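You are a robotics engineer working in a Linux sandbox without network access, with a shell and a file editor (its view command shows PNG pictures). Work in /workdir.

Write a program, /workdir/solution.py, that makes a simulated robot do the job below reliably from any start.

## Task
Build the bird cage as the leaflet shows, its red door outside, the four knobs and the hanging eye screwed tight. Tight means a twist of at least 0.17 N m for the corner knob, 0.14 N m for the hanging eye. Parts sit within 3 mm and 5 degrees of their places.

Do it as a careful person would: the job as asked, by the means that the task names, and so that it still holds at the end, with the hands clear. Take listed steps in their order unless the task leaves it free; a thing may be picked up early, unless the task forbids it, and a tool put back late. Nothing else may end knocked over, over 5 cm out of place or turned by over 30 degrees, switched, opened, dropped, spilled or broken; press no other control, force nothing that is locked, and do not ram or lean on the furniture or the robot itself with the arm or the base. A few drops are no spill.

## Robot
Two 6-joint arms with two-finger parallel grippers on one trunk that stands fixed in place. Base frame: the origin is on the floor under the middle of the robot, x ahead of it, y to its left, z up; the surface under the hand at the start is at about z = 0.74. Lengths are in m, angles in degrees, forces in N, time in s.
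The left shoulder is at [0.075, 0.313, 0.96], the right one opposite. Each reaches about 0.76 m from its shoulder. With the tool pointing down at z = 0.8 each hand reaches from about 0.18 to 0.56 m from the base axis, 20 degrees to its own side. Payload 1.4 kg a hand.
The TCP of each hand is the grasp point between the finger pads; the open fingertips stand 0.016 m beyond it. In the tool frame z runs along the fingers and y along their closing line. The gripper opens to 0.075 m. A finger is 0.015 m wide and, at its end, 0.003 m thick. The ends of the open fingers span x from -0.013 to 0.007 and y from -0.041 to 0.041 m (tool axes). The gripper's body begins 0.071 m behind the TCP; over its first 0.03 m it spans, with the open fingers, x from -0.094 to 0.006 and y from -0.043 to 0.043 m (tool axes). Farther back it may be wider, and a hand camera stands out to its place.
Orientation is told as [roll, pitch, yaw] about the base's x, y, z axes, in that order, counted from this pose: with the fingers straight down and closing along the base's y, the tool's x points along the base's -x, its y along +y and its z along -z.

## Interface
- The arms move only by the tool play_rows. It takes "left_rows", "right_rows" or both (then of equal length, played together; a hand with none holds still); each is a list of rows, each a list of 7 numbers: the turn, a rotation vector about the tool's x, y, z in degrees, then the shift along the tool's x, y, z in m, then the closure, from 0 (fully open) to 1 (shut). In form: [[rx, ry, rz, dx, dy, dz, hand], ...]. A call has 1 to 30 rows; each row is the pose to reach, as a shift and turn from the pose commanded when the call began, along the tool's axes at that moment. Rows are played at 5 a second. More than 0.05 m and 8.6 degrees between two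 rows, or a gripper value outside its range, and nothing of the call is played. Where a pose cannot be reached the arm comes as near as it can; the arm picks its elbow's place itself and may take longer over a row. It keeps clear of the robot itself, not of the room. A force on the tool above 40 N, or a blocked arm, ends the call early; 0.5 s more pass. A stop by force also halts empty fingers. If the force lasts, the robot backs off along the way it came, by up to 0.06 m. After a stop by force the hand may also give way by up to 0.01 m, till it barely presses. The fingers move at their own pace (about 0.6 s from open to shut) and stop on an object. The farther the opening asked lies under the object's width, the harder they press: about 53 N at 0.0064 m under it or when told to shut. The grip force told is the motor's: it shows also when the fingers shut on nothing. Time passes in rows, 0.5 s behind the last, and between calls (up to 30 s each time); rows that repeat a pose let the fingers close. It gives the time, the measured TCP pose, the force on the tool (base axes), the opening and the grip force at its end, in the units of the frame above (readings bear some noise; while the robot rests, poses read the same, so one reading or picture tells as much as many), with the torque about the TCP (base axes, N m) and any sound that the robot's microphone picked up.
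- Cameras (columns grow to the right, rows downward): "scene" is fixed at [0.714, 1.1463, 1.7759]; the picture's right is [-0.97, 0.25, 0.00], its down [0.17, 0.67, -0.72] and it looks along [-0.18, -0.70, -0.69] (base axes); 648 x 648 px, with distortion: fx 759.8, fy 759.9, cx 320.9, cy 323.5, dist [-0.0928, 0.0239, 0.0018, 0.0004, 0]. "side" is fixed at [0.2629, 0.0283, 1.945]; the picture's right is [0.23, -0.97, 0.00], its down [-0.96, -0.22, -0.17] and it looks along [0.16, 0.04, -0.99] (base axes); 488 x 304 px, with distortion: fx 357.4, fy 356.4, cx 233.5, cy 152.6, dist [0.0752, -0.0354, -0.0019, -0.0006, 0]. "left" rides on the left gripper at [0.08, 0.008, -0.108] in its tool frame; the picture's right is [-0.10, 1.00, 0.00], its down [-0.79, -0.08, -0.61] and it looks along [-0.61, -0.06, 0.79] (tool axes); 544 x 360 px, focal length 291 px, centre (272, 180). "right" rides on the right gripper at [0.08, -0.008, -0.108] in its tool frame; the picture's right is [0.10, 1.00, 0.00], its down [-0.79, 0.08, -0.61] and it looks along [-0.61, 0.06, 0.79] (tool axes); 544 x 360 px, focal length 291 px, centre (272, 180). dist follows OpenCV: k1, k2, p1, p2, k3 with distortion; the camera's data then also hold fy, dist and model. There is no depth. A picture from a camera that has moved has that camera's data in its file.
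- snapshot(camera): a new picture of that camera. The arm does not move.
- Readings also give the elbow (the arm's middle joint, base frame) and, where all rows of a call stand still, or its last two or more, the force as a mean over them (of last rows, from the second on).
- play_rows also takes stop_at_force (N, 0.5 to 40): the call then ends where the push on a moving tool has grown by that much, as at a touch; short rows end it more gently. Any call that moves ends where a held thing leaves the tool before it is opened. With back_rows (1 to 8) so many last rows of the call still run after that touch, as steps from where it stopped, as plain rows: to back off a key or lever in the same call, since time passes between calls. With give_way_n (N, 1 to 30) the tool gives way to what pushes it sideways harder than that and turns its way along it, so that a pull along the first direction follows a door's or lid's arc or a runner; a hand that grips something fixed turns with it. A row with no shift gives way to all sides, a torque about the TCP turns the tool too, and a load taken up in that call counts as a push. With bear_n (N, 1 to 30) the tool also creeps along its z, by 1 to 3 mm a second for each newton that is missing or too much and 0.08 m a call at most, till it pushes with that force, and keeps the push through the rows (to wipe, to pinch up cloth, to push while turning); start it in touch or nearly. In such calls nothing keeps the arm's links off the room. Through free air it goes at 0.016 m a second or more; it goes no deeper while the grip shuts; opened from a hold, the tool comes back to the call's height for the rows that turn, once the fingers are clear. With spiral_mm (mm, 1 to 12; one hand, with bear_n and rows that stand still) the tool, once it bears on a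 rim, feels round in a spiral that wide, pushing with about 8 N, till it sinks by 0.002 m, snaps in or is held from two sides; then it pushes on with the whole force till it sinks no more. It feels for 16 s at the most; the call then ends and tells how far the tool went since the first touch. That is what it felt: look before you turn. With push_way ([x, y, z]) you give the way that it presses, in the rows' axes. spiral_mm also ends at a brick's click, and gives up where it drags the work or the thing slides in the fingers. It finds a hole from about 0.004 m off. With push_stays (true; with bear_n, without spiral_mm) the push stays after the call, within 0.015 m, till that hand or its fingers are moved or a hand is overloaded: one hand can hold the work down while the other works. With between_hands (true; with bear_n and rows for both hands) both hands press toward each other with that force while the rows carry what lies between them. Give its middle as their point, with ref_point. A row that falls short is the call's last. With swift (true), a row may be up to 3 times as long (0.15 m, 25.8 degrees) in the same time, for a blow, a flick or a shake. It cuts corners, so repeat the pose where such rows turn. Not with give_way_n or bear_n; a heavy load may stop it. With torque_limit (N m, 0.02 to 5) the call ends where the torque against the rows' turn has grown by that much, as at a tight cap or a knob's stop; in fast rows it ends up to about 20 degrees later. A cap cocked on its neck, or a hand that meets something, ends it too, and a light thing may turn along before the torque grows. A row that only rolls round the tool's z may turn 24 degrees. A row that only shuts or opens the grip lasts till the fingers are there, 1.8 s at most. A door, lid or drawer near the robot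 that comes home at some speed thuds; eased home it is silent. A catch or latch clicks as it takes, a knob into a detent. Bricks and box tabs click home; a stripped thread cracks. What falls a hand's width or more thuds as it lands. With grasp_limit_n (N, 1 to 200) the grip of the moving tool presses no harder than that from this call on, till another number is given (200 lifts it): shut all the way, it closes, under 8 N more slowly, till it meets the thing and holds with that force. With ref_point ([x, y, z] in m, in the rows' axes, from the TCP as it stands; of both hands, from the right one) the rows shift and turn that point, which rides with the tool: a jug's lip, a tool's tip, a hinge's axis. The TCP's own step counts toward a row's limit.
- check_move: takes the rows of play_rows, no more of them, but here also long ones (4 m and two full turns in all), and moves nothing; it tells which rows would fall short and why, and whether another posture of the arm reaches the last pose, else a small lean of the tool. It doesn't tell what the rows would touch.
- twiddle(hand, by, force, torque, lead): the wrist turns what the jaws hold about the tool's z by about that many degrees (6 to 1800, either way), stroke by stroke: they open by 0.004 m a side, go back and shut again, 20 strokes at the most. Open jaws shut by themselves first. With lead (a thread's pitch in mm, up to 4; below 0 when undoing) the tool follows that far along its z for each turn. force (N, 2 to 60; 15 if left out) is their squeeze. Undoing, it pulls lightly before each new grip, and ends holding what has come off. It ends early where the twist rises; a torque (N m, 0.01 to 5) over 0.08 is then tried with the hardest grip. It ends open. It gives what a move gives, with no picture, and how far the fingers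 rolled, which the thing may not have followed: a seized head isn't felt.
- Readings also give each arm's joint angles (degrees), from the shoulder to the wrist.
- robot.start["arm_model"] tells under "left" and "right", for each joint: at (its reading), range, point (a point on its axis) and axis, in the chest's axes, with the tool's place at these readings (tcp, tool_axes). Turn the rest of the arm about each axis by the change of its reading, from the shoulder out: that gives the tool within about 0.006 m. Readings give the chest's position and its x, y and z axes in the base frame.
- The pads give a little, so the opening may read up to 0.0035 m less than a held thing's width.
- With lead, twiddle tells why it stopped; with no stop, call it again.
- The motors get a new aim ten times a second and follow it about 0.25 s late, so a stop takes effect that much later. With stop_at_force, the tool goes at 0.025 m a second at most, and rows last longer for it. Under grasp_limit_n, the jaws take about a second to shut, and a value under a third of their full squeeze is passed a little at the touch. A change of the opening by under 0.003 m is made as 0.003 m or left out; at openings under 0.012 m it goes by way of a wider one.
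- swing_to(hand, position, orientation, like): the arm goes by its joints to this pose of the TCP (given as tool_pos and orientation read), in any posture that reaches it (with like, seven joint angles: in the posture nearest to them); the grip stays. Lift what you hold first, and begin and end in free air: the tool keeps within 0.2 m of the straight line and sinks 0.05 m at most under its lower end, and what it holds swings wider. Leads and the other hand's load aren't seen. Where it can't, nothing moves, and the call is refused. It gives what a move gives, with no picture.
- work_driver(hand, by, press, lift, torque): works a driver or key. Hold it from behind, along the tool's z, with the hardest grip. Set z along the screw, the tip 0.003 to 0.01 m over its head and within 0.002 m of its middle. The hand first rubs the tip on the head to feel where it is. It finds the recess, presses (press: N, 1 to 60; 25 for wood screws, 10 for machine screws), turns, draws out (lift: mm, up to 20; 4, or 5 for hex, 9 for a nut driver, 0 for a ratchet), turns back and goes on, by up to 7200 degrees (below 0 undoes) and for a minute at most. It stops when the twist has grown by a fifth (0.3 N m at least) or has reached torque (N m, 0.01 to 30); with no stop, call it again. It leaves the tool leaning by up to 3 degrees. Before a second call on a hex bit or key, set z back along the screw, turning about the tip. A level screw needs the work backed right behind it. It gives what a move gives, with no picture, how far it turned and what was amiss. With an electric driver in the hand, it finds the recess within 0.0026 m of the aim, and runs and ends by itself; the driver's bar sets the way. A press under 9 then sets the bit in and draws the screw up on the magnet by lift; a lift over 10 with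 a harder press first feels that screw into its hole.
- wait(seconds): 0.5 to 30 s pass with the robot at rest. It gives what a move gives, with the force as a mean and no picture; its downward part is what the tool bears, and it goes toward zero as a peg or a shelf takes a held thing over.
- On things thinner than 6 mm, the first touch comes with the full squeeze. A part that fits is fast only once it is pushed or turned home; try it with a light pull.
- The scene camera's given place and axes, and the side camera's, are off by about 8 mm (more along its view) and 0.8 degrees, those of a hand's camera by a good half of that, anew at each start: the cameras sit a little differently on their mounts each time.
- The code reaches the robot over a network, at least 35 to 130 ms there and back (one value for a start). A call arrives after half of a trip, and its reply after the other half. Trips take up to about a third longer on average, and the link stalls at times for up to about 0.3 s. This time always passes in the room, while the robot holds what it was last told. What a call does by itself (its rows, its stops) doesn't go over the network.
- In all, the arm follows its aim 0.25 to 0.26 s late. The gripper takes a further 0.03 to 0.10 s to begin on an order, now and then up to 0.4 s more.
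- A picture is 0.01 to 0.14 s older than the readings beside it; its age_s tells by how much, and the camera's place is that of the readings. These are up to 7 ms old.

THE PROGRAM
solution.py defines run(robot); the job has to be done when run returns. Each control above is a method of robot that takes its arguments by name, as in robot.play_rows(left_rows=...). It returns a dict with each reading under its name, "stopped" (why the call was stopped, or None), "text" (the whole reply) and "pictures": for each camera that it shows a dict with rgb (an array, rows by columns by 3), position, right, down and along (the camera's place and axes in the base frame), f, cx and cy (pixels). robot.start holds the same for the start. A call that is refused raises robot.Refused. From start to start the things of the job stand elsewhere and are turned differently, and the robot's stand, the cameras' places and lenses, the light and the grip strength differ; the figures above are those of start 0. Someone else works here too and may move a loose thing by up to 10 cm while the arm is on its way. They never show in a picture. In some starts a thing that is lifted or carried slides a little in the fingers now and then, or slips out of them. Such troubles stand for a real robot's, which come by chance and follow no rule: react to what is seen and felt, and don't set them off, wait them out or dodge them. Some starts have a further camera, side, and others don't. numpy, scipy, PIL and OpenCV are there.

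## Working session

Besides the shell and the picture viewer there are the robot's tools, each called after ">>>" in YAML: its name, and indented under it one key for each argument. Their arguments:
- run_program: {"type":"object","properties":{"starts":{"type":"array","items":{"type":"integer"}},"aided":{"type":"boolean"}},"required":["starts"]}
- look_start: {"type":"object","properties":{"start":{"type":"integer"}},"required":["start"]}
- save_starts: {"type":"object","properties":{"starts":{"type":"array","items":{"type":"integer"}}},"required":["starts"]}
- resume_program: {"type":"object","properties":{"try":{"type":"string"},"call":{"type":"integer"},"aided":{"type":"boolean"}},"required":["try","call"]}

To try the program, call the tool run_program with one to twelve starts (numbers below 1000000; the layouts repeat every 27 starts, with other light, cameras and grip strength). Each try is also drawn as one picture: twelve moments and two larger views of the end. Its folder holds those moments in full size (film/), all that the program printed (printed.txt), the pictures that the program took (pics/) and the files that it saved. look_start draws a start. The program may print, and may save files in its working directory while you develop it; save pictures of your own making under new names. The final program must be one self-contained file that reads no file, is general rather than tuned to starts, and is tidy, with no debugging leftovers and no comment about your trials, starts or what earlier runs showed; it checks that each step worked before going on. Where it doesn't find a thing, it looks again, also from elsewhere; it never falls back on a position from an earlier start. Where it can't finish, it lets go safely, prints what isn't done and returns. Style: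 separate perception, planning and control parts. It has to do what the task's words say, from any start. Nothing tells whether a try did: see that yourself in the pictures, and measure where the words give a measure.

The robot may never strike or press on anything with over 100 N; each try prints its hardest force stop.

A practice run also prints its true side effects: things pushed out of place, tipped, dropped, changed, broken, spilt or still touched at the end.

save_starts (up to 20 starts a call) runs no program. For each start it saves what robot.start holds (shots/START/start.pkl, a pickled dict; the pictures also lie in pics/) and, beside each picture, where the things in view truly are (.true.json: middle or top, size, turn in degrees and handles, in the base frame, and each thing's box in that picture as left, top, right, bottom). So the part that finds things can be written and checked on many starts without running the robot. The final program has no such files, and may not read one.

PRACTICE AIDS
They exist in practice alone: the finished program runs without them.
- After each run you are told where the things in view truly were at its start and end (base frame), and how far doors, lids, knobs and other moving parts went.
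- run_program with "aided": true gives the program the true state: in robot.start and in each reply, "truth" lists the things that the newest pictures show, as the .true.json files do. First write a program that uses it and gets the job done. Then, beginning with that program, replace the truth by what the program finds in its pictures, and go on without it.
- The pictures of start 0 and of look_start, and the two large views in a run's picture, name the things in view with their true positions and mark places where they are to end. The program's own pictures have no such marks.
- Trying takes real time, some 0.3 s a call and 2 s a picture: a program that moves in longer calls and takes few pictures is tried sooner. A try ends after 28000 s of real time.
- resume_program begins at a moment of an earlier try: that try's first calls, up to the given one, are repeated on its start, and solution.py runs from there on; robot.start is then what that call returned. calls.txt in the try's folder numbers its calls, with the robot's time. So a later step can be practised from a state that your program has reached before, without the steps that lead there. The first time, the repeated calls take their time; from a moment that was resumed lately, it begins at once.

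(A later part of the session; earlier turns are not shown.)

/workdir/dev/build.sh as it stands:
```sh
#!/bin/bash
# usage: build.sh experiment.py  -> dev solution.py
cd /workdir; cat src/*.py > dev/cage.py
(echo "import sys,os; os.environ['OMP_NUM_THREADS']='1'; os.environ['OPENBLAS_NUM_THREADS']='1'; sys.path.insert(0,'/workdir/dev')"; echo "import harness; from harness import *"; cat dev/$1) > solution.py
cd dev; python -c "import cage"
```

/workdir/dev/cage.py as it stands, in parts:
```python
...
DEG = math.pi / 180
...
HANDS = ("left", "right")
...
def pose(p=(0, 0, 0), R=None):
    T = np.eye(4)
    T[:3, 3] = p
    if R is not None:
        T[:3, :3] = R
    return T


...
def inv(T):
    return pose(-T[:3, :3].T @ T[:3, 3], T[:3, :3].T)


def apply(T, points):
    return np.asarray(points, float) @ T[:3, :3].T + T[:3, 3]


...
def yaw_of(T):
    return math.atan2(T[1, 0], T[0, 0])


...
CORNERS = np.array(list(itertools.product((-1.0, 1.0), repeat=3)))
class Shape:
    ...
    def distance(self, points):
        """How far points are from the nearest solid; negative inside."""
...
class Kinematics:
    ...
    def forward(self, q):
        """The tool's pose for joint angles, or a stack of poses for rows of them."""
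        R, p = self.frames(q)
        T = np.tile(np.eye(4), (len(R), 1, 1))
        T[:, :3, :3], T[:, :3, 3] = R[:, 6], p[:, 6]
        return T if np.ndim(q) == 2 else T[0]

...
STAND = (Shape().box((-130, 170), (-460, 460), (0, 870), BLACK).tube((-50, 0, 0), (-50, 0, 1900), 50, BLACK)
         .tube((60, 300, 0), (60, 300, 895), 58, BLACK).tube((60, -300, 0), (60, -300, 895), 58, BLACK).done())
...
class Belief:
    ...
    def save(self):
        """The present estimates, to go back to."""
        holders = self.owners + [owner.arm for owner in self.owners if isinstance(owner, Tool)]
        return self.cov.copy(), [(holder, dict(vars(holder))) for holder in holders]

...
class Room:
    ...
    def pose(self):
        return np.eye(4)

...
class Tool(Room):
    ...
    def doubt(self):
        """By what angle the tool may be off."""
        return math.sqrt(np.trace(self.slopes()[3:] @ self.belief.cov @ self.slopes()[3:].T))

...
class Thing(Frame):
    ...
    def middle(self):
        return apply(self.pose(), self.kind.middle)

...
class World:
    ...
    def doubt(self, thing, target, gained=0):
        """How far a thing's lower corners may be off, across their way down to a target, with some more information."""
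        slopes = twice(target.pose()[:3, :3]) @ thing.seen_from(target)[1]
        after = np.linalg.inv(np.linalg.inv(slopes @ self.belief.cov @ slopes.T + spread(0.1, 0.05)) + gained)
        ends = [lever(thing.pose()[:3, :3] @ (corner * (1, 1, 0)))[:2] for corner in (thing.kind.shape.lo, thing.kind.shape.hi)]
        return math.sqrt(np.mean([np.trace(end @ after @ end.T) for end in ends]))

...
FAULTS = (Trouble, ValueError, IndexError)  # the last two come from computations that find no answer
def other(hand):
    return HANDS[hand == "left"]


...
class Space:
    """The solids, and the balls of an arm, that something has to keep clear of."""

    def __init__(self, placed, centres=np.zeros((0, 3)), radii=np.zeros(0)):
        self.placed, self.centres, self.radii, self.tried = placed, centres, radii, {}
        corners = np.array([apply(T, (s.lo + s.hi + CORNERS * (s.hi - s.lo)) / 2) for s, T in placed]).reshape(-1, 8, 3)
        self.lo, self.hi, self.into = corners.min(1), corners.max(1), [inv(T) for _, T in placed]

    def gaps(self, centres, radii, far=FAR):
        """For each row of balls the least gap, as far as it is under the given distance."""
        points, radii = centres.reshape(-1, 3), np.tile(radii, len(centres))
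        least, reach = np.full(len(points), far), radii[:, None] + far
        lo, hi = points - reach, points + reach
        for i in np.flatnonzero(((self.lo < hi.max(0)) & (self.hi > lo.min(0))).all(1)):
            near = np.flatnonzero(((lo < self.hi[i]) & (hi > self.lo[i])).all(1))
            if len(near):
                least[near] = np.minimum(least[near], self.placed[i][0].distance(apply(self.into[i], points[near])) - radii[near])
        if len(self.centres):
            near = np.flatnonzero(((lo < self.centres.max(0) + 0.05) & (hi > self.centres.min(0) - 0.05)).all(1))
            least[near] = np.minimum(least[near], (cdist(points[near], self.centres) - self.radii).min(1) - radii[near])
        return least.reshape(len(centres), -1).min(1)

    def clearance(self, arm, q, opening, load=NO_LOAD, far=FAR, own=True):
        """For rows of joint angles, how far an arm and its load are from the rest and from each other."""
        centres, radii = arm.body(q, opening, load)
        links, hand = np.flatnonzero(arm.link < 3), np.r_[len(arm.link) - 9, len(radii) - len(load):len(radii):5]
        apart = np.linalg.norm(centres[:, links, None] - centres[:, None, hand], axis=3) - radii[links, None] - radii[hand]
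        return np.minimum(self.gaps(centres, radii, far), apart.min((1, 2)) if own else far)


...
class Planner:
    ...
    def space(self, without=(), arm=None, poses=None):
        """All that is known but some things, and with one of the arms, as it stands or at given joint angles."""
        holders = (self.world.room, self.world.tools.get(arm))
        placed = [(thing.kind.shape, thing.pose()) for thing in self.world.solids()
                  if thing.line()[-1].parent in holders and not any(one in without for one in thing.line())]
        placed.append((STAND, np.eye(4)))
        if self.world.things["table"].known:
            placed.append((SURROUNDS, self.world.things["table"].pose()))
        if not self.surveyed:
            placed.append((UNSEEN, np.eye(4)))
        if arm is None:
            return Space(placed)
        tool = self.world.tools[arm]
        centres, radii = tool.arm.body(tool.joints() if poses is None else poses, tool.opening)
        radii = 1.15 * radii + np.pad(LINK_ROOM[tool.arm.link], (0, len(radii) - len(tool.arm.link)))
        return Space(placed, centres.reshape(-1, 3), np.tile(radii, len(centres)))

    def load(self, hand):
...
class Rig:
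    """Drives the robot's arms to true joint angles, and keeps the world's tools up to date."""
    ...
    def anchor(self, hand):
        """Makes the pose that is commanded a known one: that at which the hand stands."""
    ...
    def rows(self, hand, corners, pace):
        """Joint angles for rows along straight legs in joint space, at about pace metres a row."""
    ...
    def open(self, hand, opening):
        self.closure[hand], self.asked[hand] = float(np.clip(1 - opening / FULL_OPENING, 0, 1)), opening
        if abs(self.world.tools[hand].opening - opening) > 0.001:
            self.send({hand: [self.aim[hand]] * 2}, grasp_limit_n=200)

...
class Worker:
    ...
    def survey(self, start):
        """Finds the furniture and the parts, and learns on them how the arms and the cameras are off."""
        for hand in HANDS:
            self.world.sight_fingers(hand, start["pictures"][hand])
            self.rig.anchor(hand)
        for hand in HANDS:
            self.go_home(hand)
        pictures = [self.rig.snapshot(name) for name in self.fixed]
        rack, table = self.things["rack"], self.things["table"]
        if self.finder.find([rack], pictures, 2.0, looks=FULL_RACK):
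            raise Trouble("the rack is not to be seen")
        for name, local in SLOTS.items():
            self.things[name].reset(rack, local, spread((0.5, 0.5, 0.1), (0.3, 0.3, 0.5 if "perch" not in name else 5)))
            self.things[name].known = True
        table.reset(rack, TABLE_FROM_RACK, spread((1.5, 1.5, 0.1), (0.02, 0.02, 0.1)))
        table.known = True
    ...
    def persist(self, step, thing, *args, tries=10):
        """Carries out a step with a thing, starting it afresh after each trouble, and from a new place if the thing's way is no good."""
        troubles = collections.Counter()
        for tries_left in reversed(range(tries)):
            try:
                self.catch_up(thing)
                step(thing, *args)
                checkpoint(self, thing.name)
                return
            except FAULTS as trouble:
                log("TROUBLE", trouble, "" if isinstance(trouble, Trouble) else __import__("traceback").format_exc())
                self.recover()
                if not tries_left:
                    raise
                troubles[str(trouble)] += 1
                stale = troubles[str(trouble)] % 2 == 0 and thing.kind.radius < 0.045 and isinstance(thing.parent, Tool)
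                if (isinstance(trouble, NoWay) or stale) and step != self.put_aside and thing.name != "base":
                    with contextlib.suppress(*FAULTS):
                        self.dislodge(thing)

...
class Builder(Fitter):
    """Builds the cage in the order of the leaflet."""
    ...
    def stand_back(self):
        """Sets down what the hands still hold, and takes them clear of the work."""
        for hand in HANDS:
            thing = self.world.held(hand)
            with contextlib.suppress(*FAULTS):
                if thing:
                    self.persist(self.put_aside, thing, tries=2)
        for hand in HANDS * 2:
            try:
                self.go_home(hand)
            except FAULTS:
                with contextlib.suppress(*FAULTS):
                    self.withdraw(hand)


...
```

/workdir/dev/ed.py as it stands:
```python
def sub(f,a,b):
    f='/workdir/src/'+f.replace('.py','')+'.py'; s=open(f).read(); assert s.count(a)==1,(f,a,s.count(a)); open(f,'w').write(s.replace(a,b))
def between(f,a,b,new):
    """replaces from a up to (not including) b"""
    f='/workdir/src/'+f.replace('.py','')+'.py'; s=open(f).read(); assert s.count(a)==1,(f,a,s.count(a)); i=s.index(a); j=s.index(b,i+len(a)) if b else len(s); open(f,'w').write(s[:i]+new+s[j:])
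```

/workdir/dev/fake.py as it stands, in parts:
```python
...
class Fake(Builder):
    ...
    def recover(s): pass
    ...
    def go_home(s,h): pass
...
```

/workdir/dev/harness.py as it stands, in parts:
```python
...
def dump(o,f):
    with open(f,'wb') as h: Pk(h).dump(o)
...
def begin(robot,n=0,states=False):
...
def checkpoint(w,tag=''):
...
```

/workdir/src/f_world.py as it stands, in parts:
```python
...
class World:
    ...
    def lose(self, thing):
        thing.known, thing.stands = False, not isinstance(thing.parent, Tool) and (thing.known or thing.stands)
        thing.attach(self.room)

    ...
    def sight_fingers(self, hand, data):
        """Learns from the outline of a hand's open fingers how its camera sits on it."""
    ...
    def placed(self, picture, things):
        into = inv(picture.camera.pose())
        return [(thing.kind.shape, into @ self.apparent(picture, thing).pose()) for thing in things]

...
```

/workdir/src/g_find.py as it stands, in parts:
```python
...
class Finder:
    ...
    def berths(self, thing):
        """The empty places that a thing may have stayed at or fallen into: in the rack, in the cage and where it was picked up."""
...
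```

View /workdir/tmp/a.png

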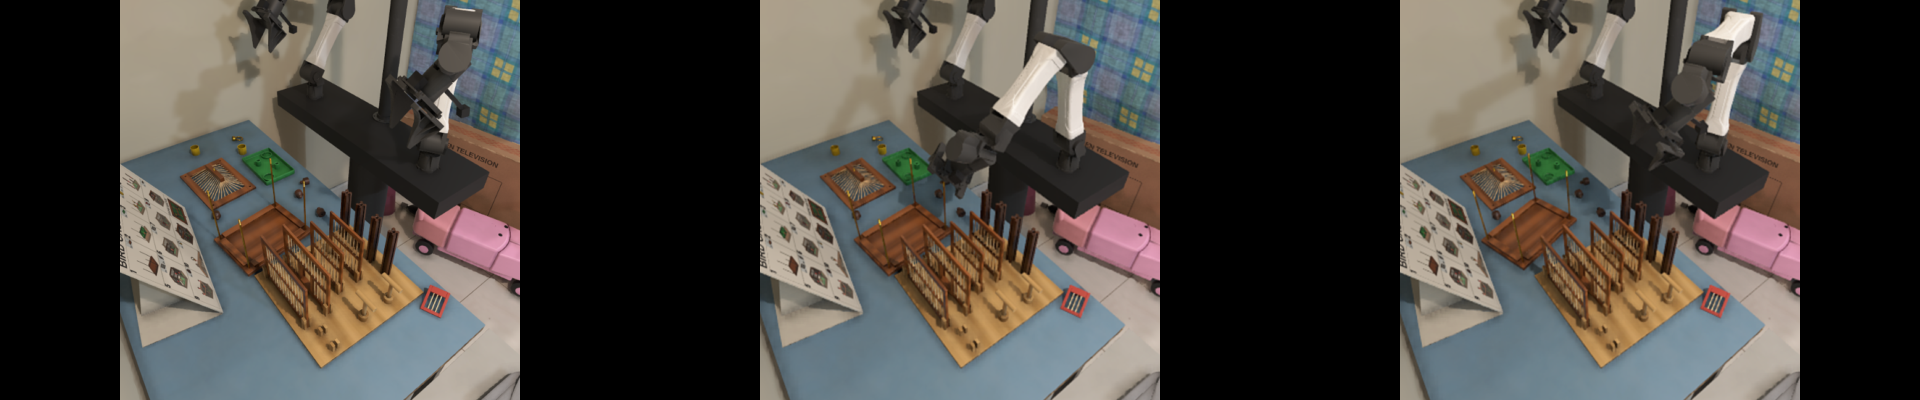

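```bash
cd /workdir/dev; cat > xs2.py <<'EOF'
def run(robot):
    class Done(Exception): pass
    try:
        b=begin(robot); w=Builder(b); old=Rig.travel
        def travel(self,hand,corners):
            tool=w.tools[hand]; q=self.rows(hand,corners,0.036); sp=w.planner.space(arm=other(hand)); c=sp.clearance(tool.arm,q,tool.opening)
            base=w.things['base']
            log('TRAVEL',hand,len(q),'doubt',round(tool.doubt()/DEG,1),'surveyed',w.planner.surveyed,'min clr',round(c.min()*1e3),c.argmin(),'tcp',tool.arm.forward(q[c.argmin()])[:3,3]*1e3,'base',base.known,base.middle()*1e3,round(yaw_of(base.pose())/DEG))
            dump((w,hand,corners),f'ck/P{b.n}.pkl')
            return old(self,hand,corners)
        Rig.travel=travel
        w.survey(b.start); checkpoint(w,'survey'); log('END')
    except Exception: log(traceback.format_exc())
EOF
./build.sh xs2.py; cd ../runs/054_start297; awk '{t=$2; if (prev!="") print $1, t-prev, $4; prev=t}' calls.txt | head -70 | tr '\n' ';'
```

```text
2 0.8 swing_to;3 3.5 play_rows;4 4.1 play_rows;5 0.1 snapshot;6 0.2 snapshot;7 16.4 play_rows;8 2 play_rows;9 0.2 snapshot;10 4.8 play_rows;11 0.2 snapshot;12 7.6 play_rows;13 1 play_rows;14 0.2 snapshot;15 4.9 play_rows;16 0.1 snapshot;17 4.8 play_rows;18 0.2 snapshot;19 3.4 play_rows;20 0.2 snapshot;21 7.2 play_rows;22 2.9 play_rows;23 0.1 snapshot;24 7.6 play_rows;25 2 play_rows;26 0.2 snapshot;27 6.8 play_rows;28 2.5 play_rows;29 7.1 play_rows;30 1.1 play_rows;31 0.1 snapshot;32 7.6 play_rows;33 4.6 play_rows;34 0.1 snapshot;35 7.7 play_rows;36 5.4 play_rows;37 0.1 snapshot;38 2.9 play_rows;39 0.2 snapshot;40 7.3 play_rows;41 5.1 play_rows;42 0.1 snapshot;43 7.1 play_rows;44 2.6 play_rows;45 0.2 snapshot;46 6.5 play_rows;47 0.1 snapshot;48 7 play_rows;49 6.6 play_rows;50 1.1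 play_rows;51 0.1 snapshot;52 6.7 play_rows;53 1.1 play_rows;54 31.2 play_rows;55 6.7 play_rows;56 2.9 play_rows;57 0.1 snapshot;58 2 play_rows;59 0.2 snapshot;60 1.9 play_rows;61 1.5 play_rows;62 1.8 play_rows;63 0.2 snapshot;64 6.7 play_rows;65 6.5 play_rows;66 0.1 snapshot;67 1.3 play_rows;68 6.7 play_rows;69 1.6 play_rows;70 0.2 snapshot;71 1.9 play_rows;
```

>>> run_program:
  starts: [298,297]
  aided: true

```text
start 298: the program ran to its end; ended at 219 s after 58 calls; force stops 0; side effects: none; picture: runs/055_start298/film.png
truly, at the start (base frame, m): cage base middle [0.571, 0.163, 0.838], turned 8.0 degrees; cage floor insert middle [0.392, -0.126, 0.753], turned -89.0 degrees; short cage panel middle [0.45, 0.38, 0.823], turned -90.0 degrees; short cage panel middle [0.51, 0.38, 0.823], turned -90.0 degrees; doorway cage panel middle [0.565, 0.38, 0.823], turned -90.0 degrees; long cage panel middle [0.63, 0.38, 0.823], turned -90.0 degrees; cage door middle [0.338, 0.601, 0.745], turned -67.0 degrees; corner post middle [0.38, 0.465, 0.828], turned -90.0 degrees; corner post middle [0.38, 0.408, 0.828], turned -90.0 degrees; corner post middle [0.38, 0.351, 0.828], turned -90.0 degrees; corner post middle [0.38, 0.294, 0.828], turned -90.0 degrees; perch middle [0.43, 0.528, 0.787], turned -90.0 degrees; seed cup middle [0.424, -0.267, 0.755], turned 47.0 degrees; perch middle [0.51, 0.528, 0.787], turned -90.0 degrees; seed cup middle [0.572, -0.37, 0.755], turned -11.0 degrees; cage roof middle [0.579, -0.153, 0.771], turned -84.0 degrees
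truly, at the end (base frame, m): cage base middle [0.571, 0.163, 0.838], turned 8.0 degrees; cage floor insert middle [0.392, -0.126, 0.753], turned -89.0 degrees; short cage panel middle [0.45, 0.38, 0.823], turned -90.0 degrees; short cage panel middle [0.51, 0.38, 0.823], turned -90.0 degrees; doorway cage panel middle [0.565, 0.38, 0.823], turned -90.0 degrees; long cage panel middle [0.63, 0.38, 0.823], turned -90.0 degrees; cage door middle [0.338, 0.601, 0.745], turned -67.0 degrees; corner post middle [0.38, 0.465, 0.828], turned -90.0 degrees; corner post middle [0.38, 0.408, 0.828], turned -90.0 degrees; corner post middle [0.38, 0.351, 0.828], turned -90.0 degrees; corner post middle [0.38, 0.294, 0.828], turned -90.0 degrees; perch middle [0.43, 0.528, 0.787], turned -90.0 degrees; seed cup middle [0.424, -0.267, 0.755], turned 47.0 degrees; perch middle [0.51, 0.528, 0.787], turned -90.0 degrees; seed cup middle [0.572, -0.37, 0.755], turned -11.0 degrees; cage roof middle [0.579, -0.153, 0.771], turned -84.0 degrees

start 297: the program ran to its end; ended at 204 s after 55 calls; force stops 0; side effects: none; picture: runs/055_start297/film.png
truly, at the start (base frame, m): cage base middle [0.56, 0.186, 0.838], turned 28.0 degrees; cage floor insert middle [0.395, -0.085, 0.753], turned -90.0 degrees; short cage panel middle [0.45, 0.43, 0.823], turned -90.0 degrees; short cage panel middle [0.51, 0.43, 0.823], turned -90.0 degrees; doorway cage panel middle [0.565, 0.43, 0.823], turned -90.0 degrees; long cage panel middle [0.63, 0.43, 0.823], turned -90.0 degrees; cage door middle [0.57, 0.566, 0.753], turned 143.0 degrees; corner post middle [0.38, 0.515, 0.828], turned -90.0 degrees; corner post middle [0.38, 0.458, 0.828], turned -90.0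 degrees; corner post middle [0.38, 0.401, 0.828], turned -90.0 degrees; corner post middle [0.38, 0.344, 0.828], turned -90.0 degrees; perch middle [0.43, 0.578, 0.787], turned -90.0 degrees; seed cup middle [0.476, -0.306, 0.755], turned 52.0 degrees; perch middle [0.51, 0.578, 0.787], turned -90.0 degrees; seed cup middle [0.376, -0.309, 0.755], turned 93.0 degrees; cage roof middle [0.565, -0.113, 0.771], turned -87.0 degrees
truly, at the end (base frame, m): cage base middle [0.56, 0.186, 0.838], turned 28.0 degrees; cage floor insert middle [0.395, -0.085, 0.753], turned -90.0 degrees; short cage panel middle [0.45, 0.43, 0.823], turned -90.0 degrees; short cage panel middle [0.51, 0.43, 0.823], turned -90.0 degrees; doorway cage panel middle [0.565, 0.43, 0.823], turned -90.0 degrees; long cage panel middle [0.63, 0.43, 0.823], turned -90.0 degrees; cage door middle [0.57, 0.566, 0.753], turned 143.0 degrees; corner post middle [0.38, 0.515, 0.828], turned -90.0 degrees; corner post middle [0.38, 0.458, 0.828], turned -90.0 degrees; corner post middle [0.38, 0.401, 0.828], turned -90.0 degrees; corner post middle [0.38, 0.344, 0.828], turned -90.0 degrees; perch middle [0.43, 0.578, 0.787], turned -90.0 degrees; seed cup middle [0.476, -0.306, 0.755], turned 52.0 degrees; perch middle [0.51, 0.578, 0.787], turned -90.0 degrees; seed cup middle [0.376, -0.309, 0.755], turned 93.0 degrees; cage roof middle [0.565, -0.113, 0.771], turned -87.0 degrees
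```

```bash
cd /workdir/runs; for s in 298 297; do grep -E "TRAVEL|see [56] " 055_start$s/log.txt | cut -c1-200 | head -9; head -14 055_start$s/calls.txt | tr '\n' ';'; echo; done; grep -n "class Tool" -A62 ../src/f_world.py | cut -c1-170
```

```text
[2] TRAVEL left 14 doubt 4.9 surveyed False min clr 7 0 tcp [235.06 495.32 966.1 ] base False [ 0.  0. 98.] 0
[3] TRAVEL right 16 doubt 4.9 surveyed False min clr 42 0 tcp [ 262.11  -77.34 1001.26] base False [ 0.  0. 98.] 0
    see 6 scene rack:0.36 long:0.33 short1:0.35 short2:0.30 doorway:0.24 post3:0.31 post4:0.36 perch1:0.37 perch2:0.28 post2:0.39 post1:0.44 table:0.74
    see 6 side long:0.50 short2:0.38 short1:0.33 table:0.45 rack:0.51 doorway:0.21 post3:0.20 post2:0.25 post1:0.43 post4:0.18 perch2:0.32 perch1:0.33
    see 6 scene base:0.49 roof:0.57 tray:0.56 leaflet:0.62
    see 6 side leaflet:0.76 base:0.42 roof:0.50 tray:0.51
[6] TRAVEL left 42 doubt 4.9 surveyed True min clr 28 40 tcp [468.54 422.61 944.12] base True [572.24 160.96 838.01] 8
[9] TRAVEL left 76 doubt 0.5 surveyed True min clr 14 32 tcp [428.19 254.66 955.48] base True [572.42 161.67 838.01] 8
[13] TRAVEL left 78 doubt 0.4 surveyed True min clr 20 0 tcp [435.93  81.33 948.86] base True [571.8  161.27 838.02] 8
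1 0.8 s swing_to;2 1.7 s swing_to;3 5.1 s play_rows;4 8.9 s play_rows;5 9.0 s snapshot;6 9.1 s snapshot;7 24.3 s play_rows;8 27.3 s play_rows;9 27.4 s snapshot;10 35.1 s play_rows;11 41.7 s play_rows;12 45.5 s play_rows;13 45.6 s snapshot;14 53.1 s play_rows;
[2] TRAVEL left 14 doubt 4.9 surveyed False min clr 10 0 tcp [232.21 490.43 969.19] base False [ 0.  0. 98.] 0
[3] TRAVEL right 17 doubt 4.9 surveyed False min clr 50 0 tcp [ 263.91  -69.94 1012.36] base False [ 0.  0. 98.] 0
    see 6 scene rack:0.63 table:0.59 long:0.51 short2:0.43 doorway:0.31 short1:0.55 post4:0.47 perch2:0.48 perch1:0.34 post3:0.47 post1:0.61 post2:0.50
    see 6 side long:0.52 short2:0.33 short1:0.32 table:0.46 doorway:0.29 rack:0.29 post1:0.43 post2:0.18 post3:0.15 perch2:0.33 perch1:0.31
    see 6 scene base:0.57 leaflet:0.51 roof:0.57 tray:0.48
    see 6 side leaflet:0.76 base:0.32 roof:0.47 tray:0.52
[6] TRAVEL left 46 doubt 4.9 surveyed True min clr 27 30 tcp [505.76  34.49 975.23] base True [561.57 174.59 838.  ] 28
[9] TRAVEL left 80 doubt 0.5 surveyed True min clr 15 9 tcp [507.65  33.13 913.16] base True [560.97 177.3  837.98] 28
[13] TRAVEL left 22 doubt 0.4 surveyed True min clr 43 18 tcp [469.6   69.02 991.82] base True [560.89 178.41 837.99] 28
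1 0.9 s swing_to;2 1.8 s swing_to;3 5.2 s play_rows;4 9.3 s play_rows;5 9.4 s snapshot;6 9.7 s snapshot;7 24.5 s play_rows;8 28.4 s play_rows;9 28.5 s snapshot;10 36.1 s play_rows;11 42.8 s play_rows;12 47.5 s play_rows;13 47.6 s snapshot;14 53.4 s play_rows;
99:class Tool(Room):
100-    """An arm's true tool frame: its joints are off by offsets, drift, sag and backlash, its foot by a pose."""
101-
102-    DRIFT = np.array([0.05, 0.04, 0.04, 0.05, 0.06, 0.06]) * DEG
103-
104-    def __init__(self, belief, hand):
105-        self.belief, self.arm, self.hand = belief, Kinematics(hand), hand
106-        self.arm.foot = nudge(self.arm.foot, np.array([0, 0, 0, 0.1, -0.9, 0]) * DEG)
107-        self.errors = np.array([np.zeros(6), np.zeros(6), (0, 0.05, 0.1, 0.35, 1.7, 0), (-0.15, -0.02, 0, 0, -0.05, -0.02)]) * DEG
108-        sizes = np.concatenate([np.array([0.7, 0.7, 0.7, 3.5, 1.5, 2.7]) * DEG, self.DRIFT,
109-                                np.array([0, 0.04, 0.1, 0.3, 0.5, 0.3, 0.05, 0.02, 0.02, 0.02, 0.04, 0.03]) * DEG,
110-                                np.full(3, 0.006), np.array([0.3, 0.5, 0.05]) * DEG])
111-        root = np.diag(sizes)
112-        working = self.arm.inverse(pose((0.4, 0.25 * self.arm.side, 0.85), TOOL_DOWN))
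113-        root[24:27, :6] = -self.arm.jacobian(working)[:3] * sizes[:6]
114-        self.span = belief.add(self, root @ root.T)
115-        self.reading, self.lash, self.opening, self.cache = working, np.zeros(6), FULL_OPENING, None
116-
117-    def read(self, reading, opening, way=()):
118-        """Takes in new readings of the joints, which got there by the given way."""
119-        steps = np.diff(np.vstack([self.reading, *way, reading]), axis=0)
120-        for step in steps[:-1] if len(way) else steps:
121-            self.lash = np.clip(self.lash + step / (0.3 * DEG), -1, 1)
122-        kept = math.exp(-np.linalg.norm(steps, axis=1).sum() / (15 * DEG))
123-        drift = slice(self.span.start + 6, self.span.start + 12)
124-        self.belief.renew(drift, kept * np.eye(STATE_SIZE)[drift], (1 - kept ** 2) * np.diag(self.DRIFT ** 2))
125-        self.errors[1] *= kept
126-        self.reading, self.opening, self.cache = reading, opening, None
127-
128-    def strain(self, size, lasting=0.0):
129-        """Allows for the links' bending under a new load or a touch, and for offsets that have been learnt amiss."""
130-        errors = slice(self.span.start, self.span.start + 12)
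131-        self.belief.cov[errors, errors] += np.diag(np.outer((lasting, size), (0.5, 0.3, 0.3, 0.6, 1, 1)).ravel() ** 2)
132-
133-    def state(self):
134-        if self.cache is None:
135-            weight = self.arm.weight(self.reading + self.errors[0])
136-            factors = np.array([np.ones(6), np.ones(6), weight, self.lash])
137-            q = self.reading + (factors * self.errors).sum(0)
138-            T, slopes = self.arm.forward(q), np.zeros((6, STATE_SIZE))
139-            slopes[:, self.span] = np.hstack([np.tile(self.arm.jacobian(q), 4) * factors.ravel(),
140-                                              lever(T[:3, 3] - self.arm.foot[:3, 3])])
141-            self.cache = q, T, slopes
142-        return self.cache
143-
144-    def joints(self):
145-        return self.state()[0]
146-
147-    def pose(self):
148-        return self.state()[1]
149-
150-    def slopes(self):
151-        return self.state()[2]
152-
153-    def doubt(self):
154-        """By what angle the tool may be off."""
155-        return math.sqrt(np.trace(self.slopes()[3:] @ self.belief.cov @ self.slopes()[3:].T))
156-
157-    def readings_at(self, q, lash=0.0):
158-        """What the joints read when they truly stand at q."""
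159-        return q - self.errors[0] - self.errors[1] - self.errors[2] * self.arm.weight(q) - self.errors[3] * lash
160-
161-    def correct(self, change):
```

```bash
cd /workdir/runs; for d in 054_*; do echo $d $(grep swing_to $d/calls.txt | awk '{print $1}' | tr '\n' ' '); done; ls 054_start297/pics | wc -l; ls 054_start297/pics | sed -n '1,8p'; ls 054_start297/film; cd /workdir; grep -n "def solids" -A4 src/f_world.py; sed -n 1,17p src/j_job.py
```

```text
054_start294 1 2
054_start295 1 2
054_start296 1 2
054_start297 1 2 991
054_start298 1 2 11
054_start299 1 2
054_start300 1 2 454 1001 1248
054_start301 1 2
054_start302 1 2
054_start303 1 2
054_start304 1 2 70 73 77 79 81 85 87 89
054_start305 1 2 158
896
000_left.json
000_left.png
000_right.json
000_right.png
000_scene.json
000_scene.png
000_side.json
000_side.png
00_0s.png
01_101s.png
02_205s.png
03_348s.png
04_654s.png
05_1006s.png
06_1247s.png
07_1620s.png
08_2220s.png
09_2884s.png
10_3067s.png
11_3446s.png
199:    def solids(self):
200-        """The things that are known, and those that are missed where they stood and may still be near."""
201-        return [thing for thing in self.things.values() if all(one.known or one.stands for one in thing.line())]
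202-
203-    def lose(self, thing):


# ---------------------------------------------------------------------------- control: finding and handling the parts

def home(arm):
    return arm.inverse(pose((0.29, 0.06 + 0.33 * arm.side, 1.11), tool_axes(45 * DEG, -15 * DEG * arm.side)))


class Worker:
    """Looks at, picks up, passes on and sets down the parts."""

    def __init__(self, robot):
        self.world = World()
        self.rig, self.planner, self.finder = Rig(robot, self.world), Planner(self.world), Finder(self.world)
        self.things, self.tools = self.world.things, self.world.tools
        self.fixed, self.engaged = [name for name in robot.start["pictures"] if name not in HANDS], set()
```

```bash
cd /workdir/dev; cat > /tmp/e3.py <<'EOF'
from ed import *
sub('h_plan','''    """The solids, and the balls of an arm, that something has to keep clear of."""

    def __init__(self, placed, centres=np.zeros((0, 3)), radii=np.zeros(0)):
        self.placed, self.centres, self.radii, self.tried = placed, centres, radii, {}
        corners = np.array([apply(T, (s.lo + s.hi + CORNERS * (s.hi - s.lo)) / 2) for s, T in placed]).reshape(-1, 8, 3)
        self.lo, self.hi, self.into = corners.min(1), corners.max(1), [inv(T) for _, T in placed]
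''','''    """The solids, each with a berth round it, and the balls of an arm, that something has to keep clear of."""

    def __init__(self, placed, centres=np.zeros((0, 3)), radii=np.zeros(0), berths=0.0):
        self.placed, self.centres, self.radii, self.tried = placed, centres, radii, {}
        self.berths, self.into = np.zeros(len(placed)) + berths, [inv(T) for _, T in placed]
        corners = np.array([apply(T, (s.lo + s.hi + CORNERS * (s.hi - s.lo)) / 2) for s, T in placed]).reshape(-1, 8, 3)
        self.lo, self.hi = corners.min(1) - self.berths[:, None], corners.max(1) + self.berths[:, None]
''')
sub('h_plan','''                least[near] = np.minimum(least[near], self.placed[i][0].distance(apply(self.into[i], points[near])) - radii[near])
''','''                distances = self.placed[i][0].distance(apply(self.into[i], points[near])) - self.berths[i]
                least[near] = np.minimum(least[near], distances - radii[near])
''')
sub('h_plan','''        """All that is known but some things, and with one of the arms, as it stands or at given joint angles."""
''','''        """All that is known but some things, and with one of the arms, as it stands or at given joint angles.

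        The other arm is to give the things a wide berth as long as no picture has shown how it is off."""
''')
sub('h_plan','''        placed.append((STAND, np.eye(4)))
''','''        count = len(placed)
        placed.append((STAND, np.eye(4)))
''')
sub('h_plan','''        return Space(placed, centres.reshape(-1, 3), np.tile(radii, len(centres)))
''','''        berth = 0.035 if self.world.tools[other(arm)].doubt() > 3 * DEG else 0.0
        return Space(placed, centres.reshape(-1, 3), np.tile(radii, len(centres)), berth * (np.arange(len(placed)) < count))
''')
sub('j_job','''        """Finds the furniture and the parts, and learns on them how the arms and the cameras are off."""
        for hand in HANDS:
            self.world.sight_fingers(hand, start["pictures"][hand])
            self.rig.anchor(hand)
        for hand in HANDS:
            self.go_home(hand)
''','''        """Takes stock of the table, afresh after a trouble, which may have shifted what had been found."""
        for hand in HANDS:
            self.world.sight_fingers(hand, start["pictures"][hand])
            self.rig.anchor(hand)
        for _ in range(3):
            try:
                return self.take_stock()
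            except FAULTS as trouble:
                log("TROUBLE", trouble)
                self.recover()
                for thing in self.things.values():
                    self.world.lose(thing)
        self.take_stock()

    def take_stock(self):
        """Finds the furniture and the parts, and learns on them how the arms and the cameras are off."""
        for hand in HANDS:
            self.go_home(hand)
''')
sub('j_job','''            except FAULTS as trouble:
                log("TROUBLE", trouble)
                self.recover()
                for thing''','''            except FAULTS:
                log("TROUBLE", __import__("traceback").format_exc())
                self.recover()
                for thing''')
EOF
PYTHONPATH=.:$PYTHONPATH python /tmp/e3.py; grep -n "space(.*arm=" ../src/*.py | cut -c1-190; grep -n "    def find" -A42 ../src/g_find.py | cut -c1-170; grep -n "    def reset" -A10 ../src/f_world.py; grep -n "    def attach" -A14 ../src/f_world.py
```

```text
../src/h_plan.py:110:    def space(self, without=(), arm=None, poses=None):
../src/h_plan.py:143:        tool, space, load = self.world.tools[hand], self.space(arm=other(hand)), self.load(hand)
../src/j_job.py:85:        space, options = self.planner.space(arm=other(hand)), []
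../src/j_job.py:208:        space, T = self.planner.space(arm=other(hand)), tool.pose()
../src/k_fit.py:20:        space = self.planner.space(arm=hand, poses=self.tools[hand].arm.inverse(np.array(poses)))
244:    def find(self, things, pictures, least=1.0, **where):
245-        """Finds lost things in pictures, the plainest first; gives those that it does not find."""
246-        lost = list(things)
247-        for thing in lost:
248-            thing.known = False
249-        while lost:
250-            charts, found = self.charts(pictures), []
251-            firsts = {thing.kind: thing for thing in reversed(lost)}.values()
252-            for (score, T), thing in sorted(((self.best(thing, charts, **where), thing) for thing in firsts), key=lambda one: -one[0][0]):
253-                if score > least and all(np.linalg.norm(apply(T, thing.kind.middle) - one.middle())
254-                                         > min(one.kind.radius, thing.kind.radius) for one in found):
255-                    self.settle(thing, T)
256-                    log("   score", thing.name, round(score, 1), (thing.middle() * 1000).round(), round(tilt_of(T) / DEG))
257-                    found.append(thing)
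258-            if not found:
259-                break
260-            lost, charts = [thing for thing in lost if thing not in found], None
261-        return lost
84:    def reset(self, parent, local, covariance):
85-        self.parent, self.local = parent, local
86-        self.belief.renew(self.span, np.zeros((6, STATE_SIZE)), covariance)
87-
88-    def attach(self, parent):
89-        self.local, slopes = self.seen_from(parent)
90-        self.parent = parent
91-        self.belief.renew(self.span, slopes, 0)
92-
93-    def loosen(self, covariance, about=(0, 0, 0)):
94-        """Allows for an unseen move about one of its own points, given along the parent's axes."""
88:    def attach(self, parent):
89-        self.local, slopes = self.seen_from(parent)
90-        self.parent = parent
91-        self.belief.renew(self.span, slopes, 0)
92-
93-    def loosen(self, covariance, about=(0, 0, 0)):
94-        """Allows for an unseen move about one of its own points, given along the parent's axes."""
95-        carry = lever(-self.local[:3, :3] @ about)
96-        self.belief.cov[self.span, self.span] += carry @ covariance @ carry.T
97-
98-
99-class Tool(Room):
100-    """An arm's true tool frame: its joints are off by offsets, drift, sag and backlash, its foot by a pose."""
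101-
102-    DRIFT = np.array([0.05, 0.04, 0.04, 0.05, 0.06, 0.06]) * DEG
```

```bash
cd /workdir/runs/054_start297; awk '$1>=972 && $1<=1000 {printf "%s %s %s; ", $1,$2,$4}' calls.txt; echo; ls pics | grep png | awk -F_ '$1>=965 && $1<=1000' | tr '\n' ' '; cd ../054_start304; echo;  awk '$1>=58 && $1<=95 {printf "%s %s %s; ", $1,$2,$4}' calls.txt; ls pics | grep png | awk -F_ '$1>=58 && $1<=95' | tr '\n' ' '
```

```text
972 2425.6 play_rows; 973 2427.5 play_rows; 974 2427.7 snapshot; 975 2427.9 snapshot; 976 2428.1 snapshot; 977 2434.1 play_rows; 978 2434.3 snapshot; 979 2436.2 play_rows; 980 2436.3 snapshot; 981 2438.0 play_rows; 982 2439.5 play_rows; 983 2441.4 play_rows; 984 2441.5 snapshot; 985 2446.3 play_rows; 986 2446.4 snapshot; 987 2453.9 play_rows; 988 2457.3 play_rows; 989 2457.5 snapshot; 990 2460.8 play_rows; 991 2463.1 swing_to; 992 2469.7 play_rows; 993 2469.8 snapshot; 994 2470.3 snapshot; 995 2473.8 play_rows; 996 2473.9 snapshot; 997 2474.4 snapshot; 998 2478.7 play_rows; 999 2478.9 snapshot; 1000 2479.2 snapshot; 
965_right.png 966_left.png 968_right.png 969_left.png 971_right.png 972_left.png 974_right.png 975_left.png 978_left.png 979_right.png 985_right.png 987_right.png 991_right.png 999_right.png 
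58 224.5 play_rows; 59 225.9 play_rows; 60 227.7 play_rows; 61 227.7 snapshot; 62 234.8 play_rows; 63 237.8 play_rows; 64 237.8 snapshot; 65 240.2 play_rows; 66 241.4 play_rows; 67 243.1 play_rows; 68 243.2 snapshot; 69 258.0 play_rows; 70 258.8 swing_to; 71 260.2 play_rows; 72 261.8 play_rows; 73 262.6 swing_to; 74 264.0 play_rows; 75 264.1 snapshot; 76 279.6 play_rows; 77 280.4 swing_to; 78 281.2 play_rows; 79 282.0 swing_to; 80 283.0 play_rows; 81 283.8 swing_to; 82 284.6 play_rows; 83 284.6 snapshot; 84 300.9 play_rows; 85 301.6 swing_to; 86 302.5 play_rows; 87 303.4 swing_to; 88 304.2 play_rows; 89 304.9 swing_to; 90 305.8 play_rows; 91 305.9 snapshot; 92 314.2 play_rows; 93 319.4 play_rows; 94 320.6 play_rows; 95 324.6 play_rows; 060_right.png 062_right.png 065_right.png 069_right.png 076_left.png 079_left.png 083_left.png 087_left.png 091_left.png 
```

```bash
cd /workdir/runs; ls 054_start297/pics | grep png | awk -F_ '$1>=975 && $1<=1030' | tr '\n' ' '; awk '$1>=960 && $1<=1030 && $4=="snapshot" {printf "%s ", $1}' 054_start297/calls.txt; echo; grep -c snapshot 054_start297/calls.txt; ls 054_start297/pics | grep -c png; python - <<'EOF'
import glob
from PIL import Image,ImageDraw
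for run,calls,out in(('054_start297',(980,984,986,989,993,994,996,999),'a'),('054_start304',(61,64,68,75,83,91),'b')):
    sn=[int(l.split()[0]) for l in open(run+'/calls.txt') if 'snapshot' in l]
    ps=sorted((f for f in glob.glob(run+'/pics/*.png') if '/000_' not in f),key=lambda f:int(f.split('/')[-1].split('_')[0]))
    o=Image.new('RGB',(4*408,2*270))
    for k,c in enumerate(calls):
        f=ps[sn.index(c)]; im=Image.open(f).convert('RGB'); im.thumbnail((408,270)); ImageDraw.Draw(im).text((3,3),f'{c} '+f.split('/')[-1],fill='cyan'); o.paste(im,(k%4*408,k//4*270))
    o.save(f'/workdir/tmp/{out}.png'); print(len(sn),len(ps))
EOF
```

```text
1006_right.png 1013_right.png 1021_right.png 1028_right.png 975_left.png 978_left.png 979_right.png 985_right.png 987_right.png 991_right.png 999_right.png 960 967 974 975 976 978 980 984 986 989 993 994 996 997 999 1000 1002 1003 1006 1007 1011 1013 1017 1024 
444
448
444 444
447 447
```

View /workdir/tmp/a.png

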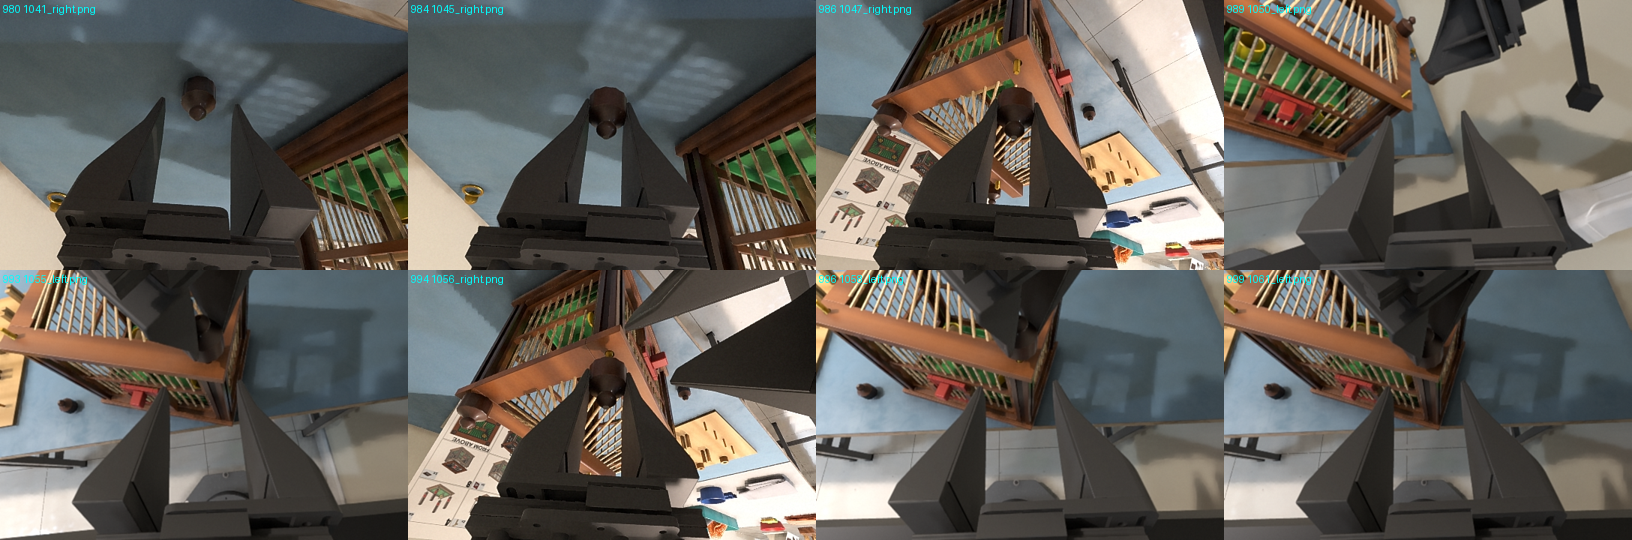

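View /workdir/tmp/b.png

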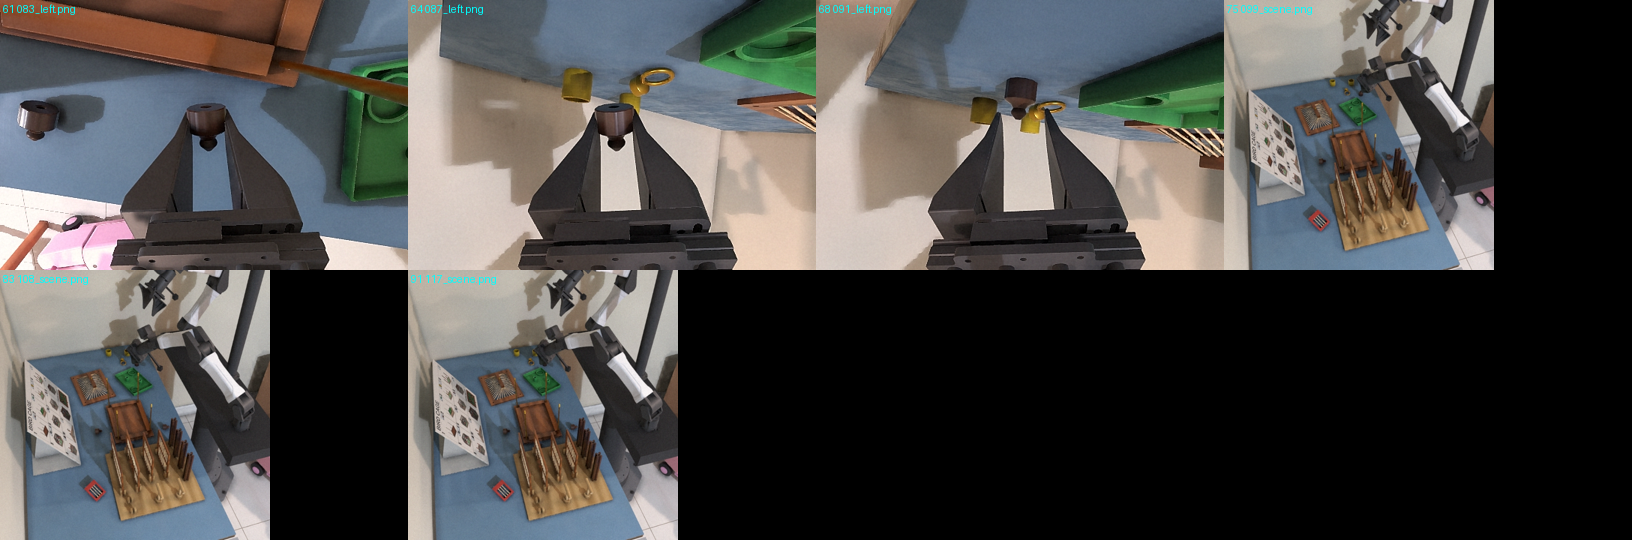

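```bash
cd /workdir/runs; python - <<'EOF'
import glob
from PIL import Image,ImageDraw
run='054_start297'
L=[l.split() for l in open(run+'/calls.txt')]
sn=[int(l[0]) for l in L if l[3]=='snapshot']
ps=sorted((f for f in glob.glob(run+'/pics/*.png') if '/000_' not in f),key=lambda f:int(f.split('/')[-1].split('_')[0]))
sc=[i for i,f in enumerate(ps) if 'scene' in f][1:]
print([sn[i] for i in sc])
o=Image.new('RGB',(5*380,len(sc)*252))
for r,i in enumerate(sc):
    for k,j in enumerate(range(i-3,i+2)):
        im=Image.open(ps[j]).convert('RGB'); im.thumbnail((380,252)); ImageDraw.Draw(im).text((3,3),f'{sn[j]} '+ps[j].split('/')[-1],fill='cyan'); o.paste(im,(k*380,r*252))
    print([(l[0],l[1],l[3][:4]) for l in L[sn[i]-9:sn[i]]])
o.save('/workdir/tmp/a.png')
EOF
```

```text
[117, 118, 119, 120, 121, 650, 661, 1143]
[('109', '324.3', 'play'), ('110', '324.5', 'snap'), ('111', '326.8', 'play'), ('112', '328.5', 'play'), ('113', '330.3', 'play'), ('114', '330.4', 'snap'), ('115', '339.5', 'play'), ('116', '342.9', 'play'), ('117', '343.1', 'snap')]
[('110', '324.5', 'snap'), ('111', '326.8', 'play'), ('112', '328.5', 'play'), ('113', '330.3', 'play'), ('114', '330.4', 'snap'), ('115', '339.5', 'play'), ('116', '342.9', 'play'), ('117', '343.1', 'snap'), ('118', '344.6', 'snap')]
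[('111', '326.8', 'play'), ('112', '328.5', 'play'), ('113', '330.3', 'play'), ('114', '330.4', 'snap'), ('115', '339.5', 'play'), ('116', '342.9', 'play'), ('117', '343.1', 'snap'), ('118', '344.6', 'snap'), ('119', '346.0', 'snap')]
[('112', '328.5', 'play'), ('113', '330.3', 'play'), ('114', '330.4', 'snap'), ('115', '339.5', 'play'), ('116', '342.9', 'play'), ('117', '343.1', 'snap'), ('118', '344.6', 'snap'), ('119', '346.0', 'snap'), ('120', '347.8', 'snap')]
[('113', '330.3', 'play'), ('114', '330.4', 'snap'), ('115', '339.5', 'play'), ('116', '342.9', 'play'), ('117', '343.1', 'snap'), ('118', '344.6', 'snap'), ('119', '346.0', 'snap'), ('120', '347.8', 'snap'), ('121', '349.3', 'snap')]
[('642', '1414.1', 'play'), ('643', '1416.0', 'play'), ('644', '1418.2', 'play'), ('645', '1421.9', 'play'), ('646', '1423.6', 'play'), ('647', '1425.5', 'play'), ('648', '1425.6', 'snap'), ('649', '1430.3', 'play'), ('650', '1430.4', 'snap')]
[('653', '1444.9', 'snap'), ('654', '1448.9', 'play'), ('655', '1449.1', 'snap'), ('656', '1453.0', 'play'), ('657', '1454.4', 'play'), ('658', '1457.3', 'play'), ('659', '1457.5', 'snap'), ('660', '1459.1', 'play'), ('661', '1459.2', 'snap')]
[('1135', '3052.5', 'snap'), ('1136', '3056.3', 'play'), ('1137', '3057.6', 'play'), ('1138', '3059.4', 'play'), ('1139', '3059.6', 'snap'), ('1140', '3060.0', 'snap'), ('1141', '3060.2', 'snap'), ('1142', '3067.2', 'play'), ('1143', '3067.3', 'snap')]
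```

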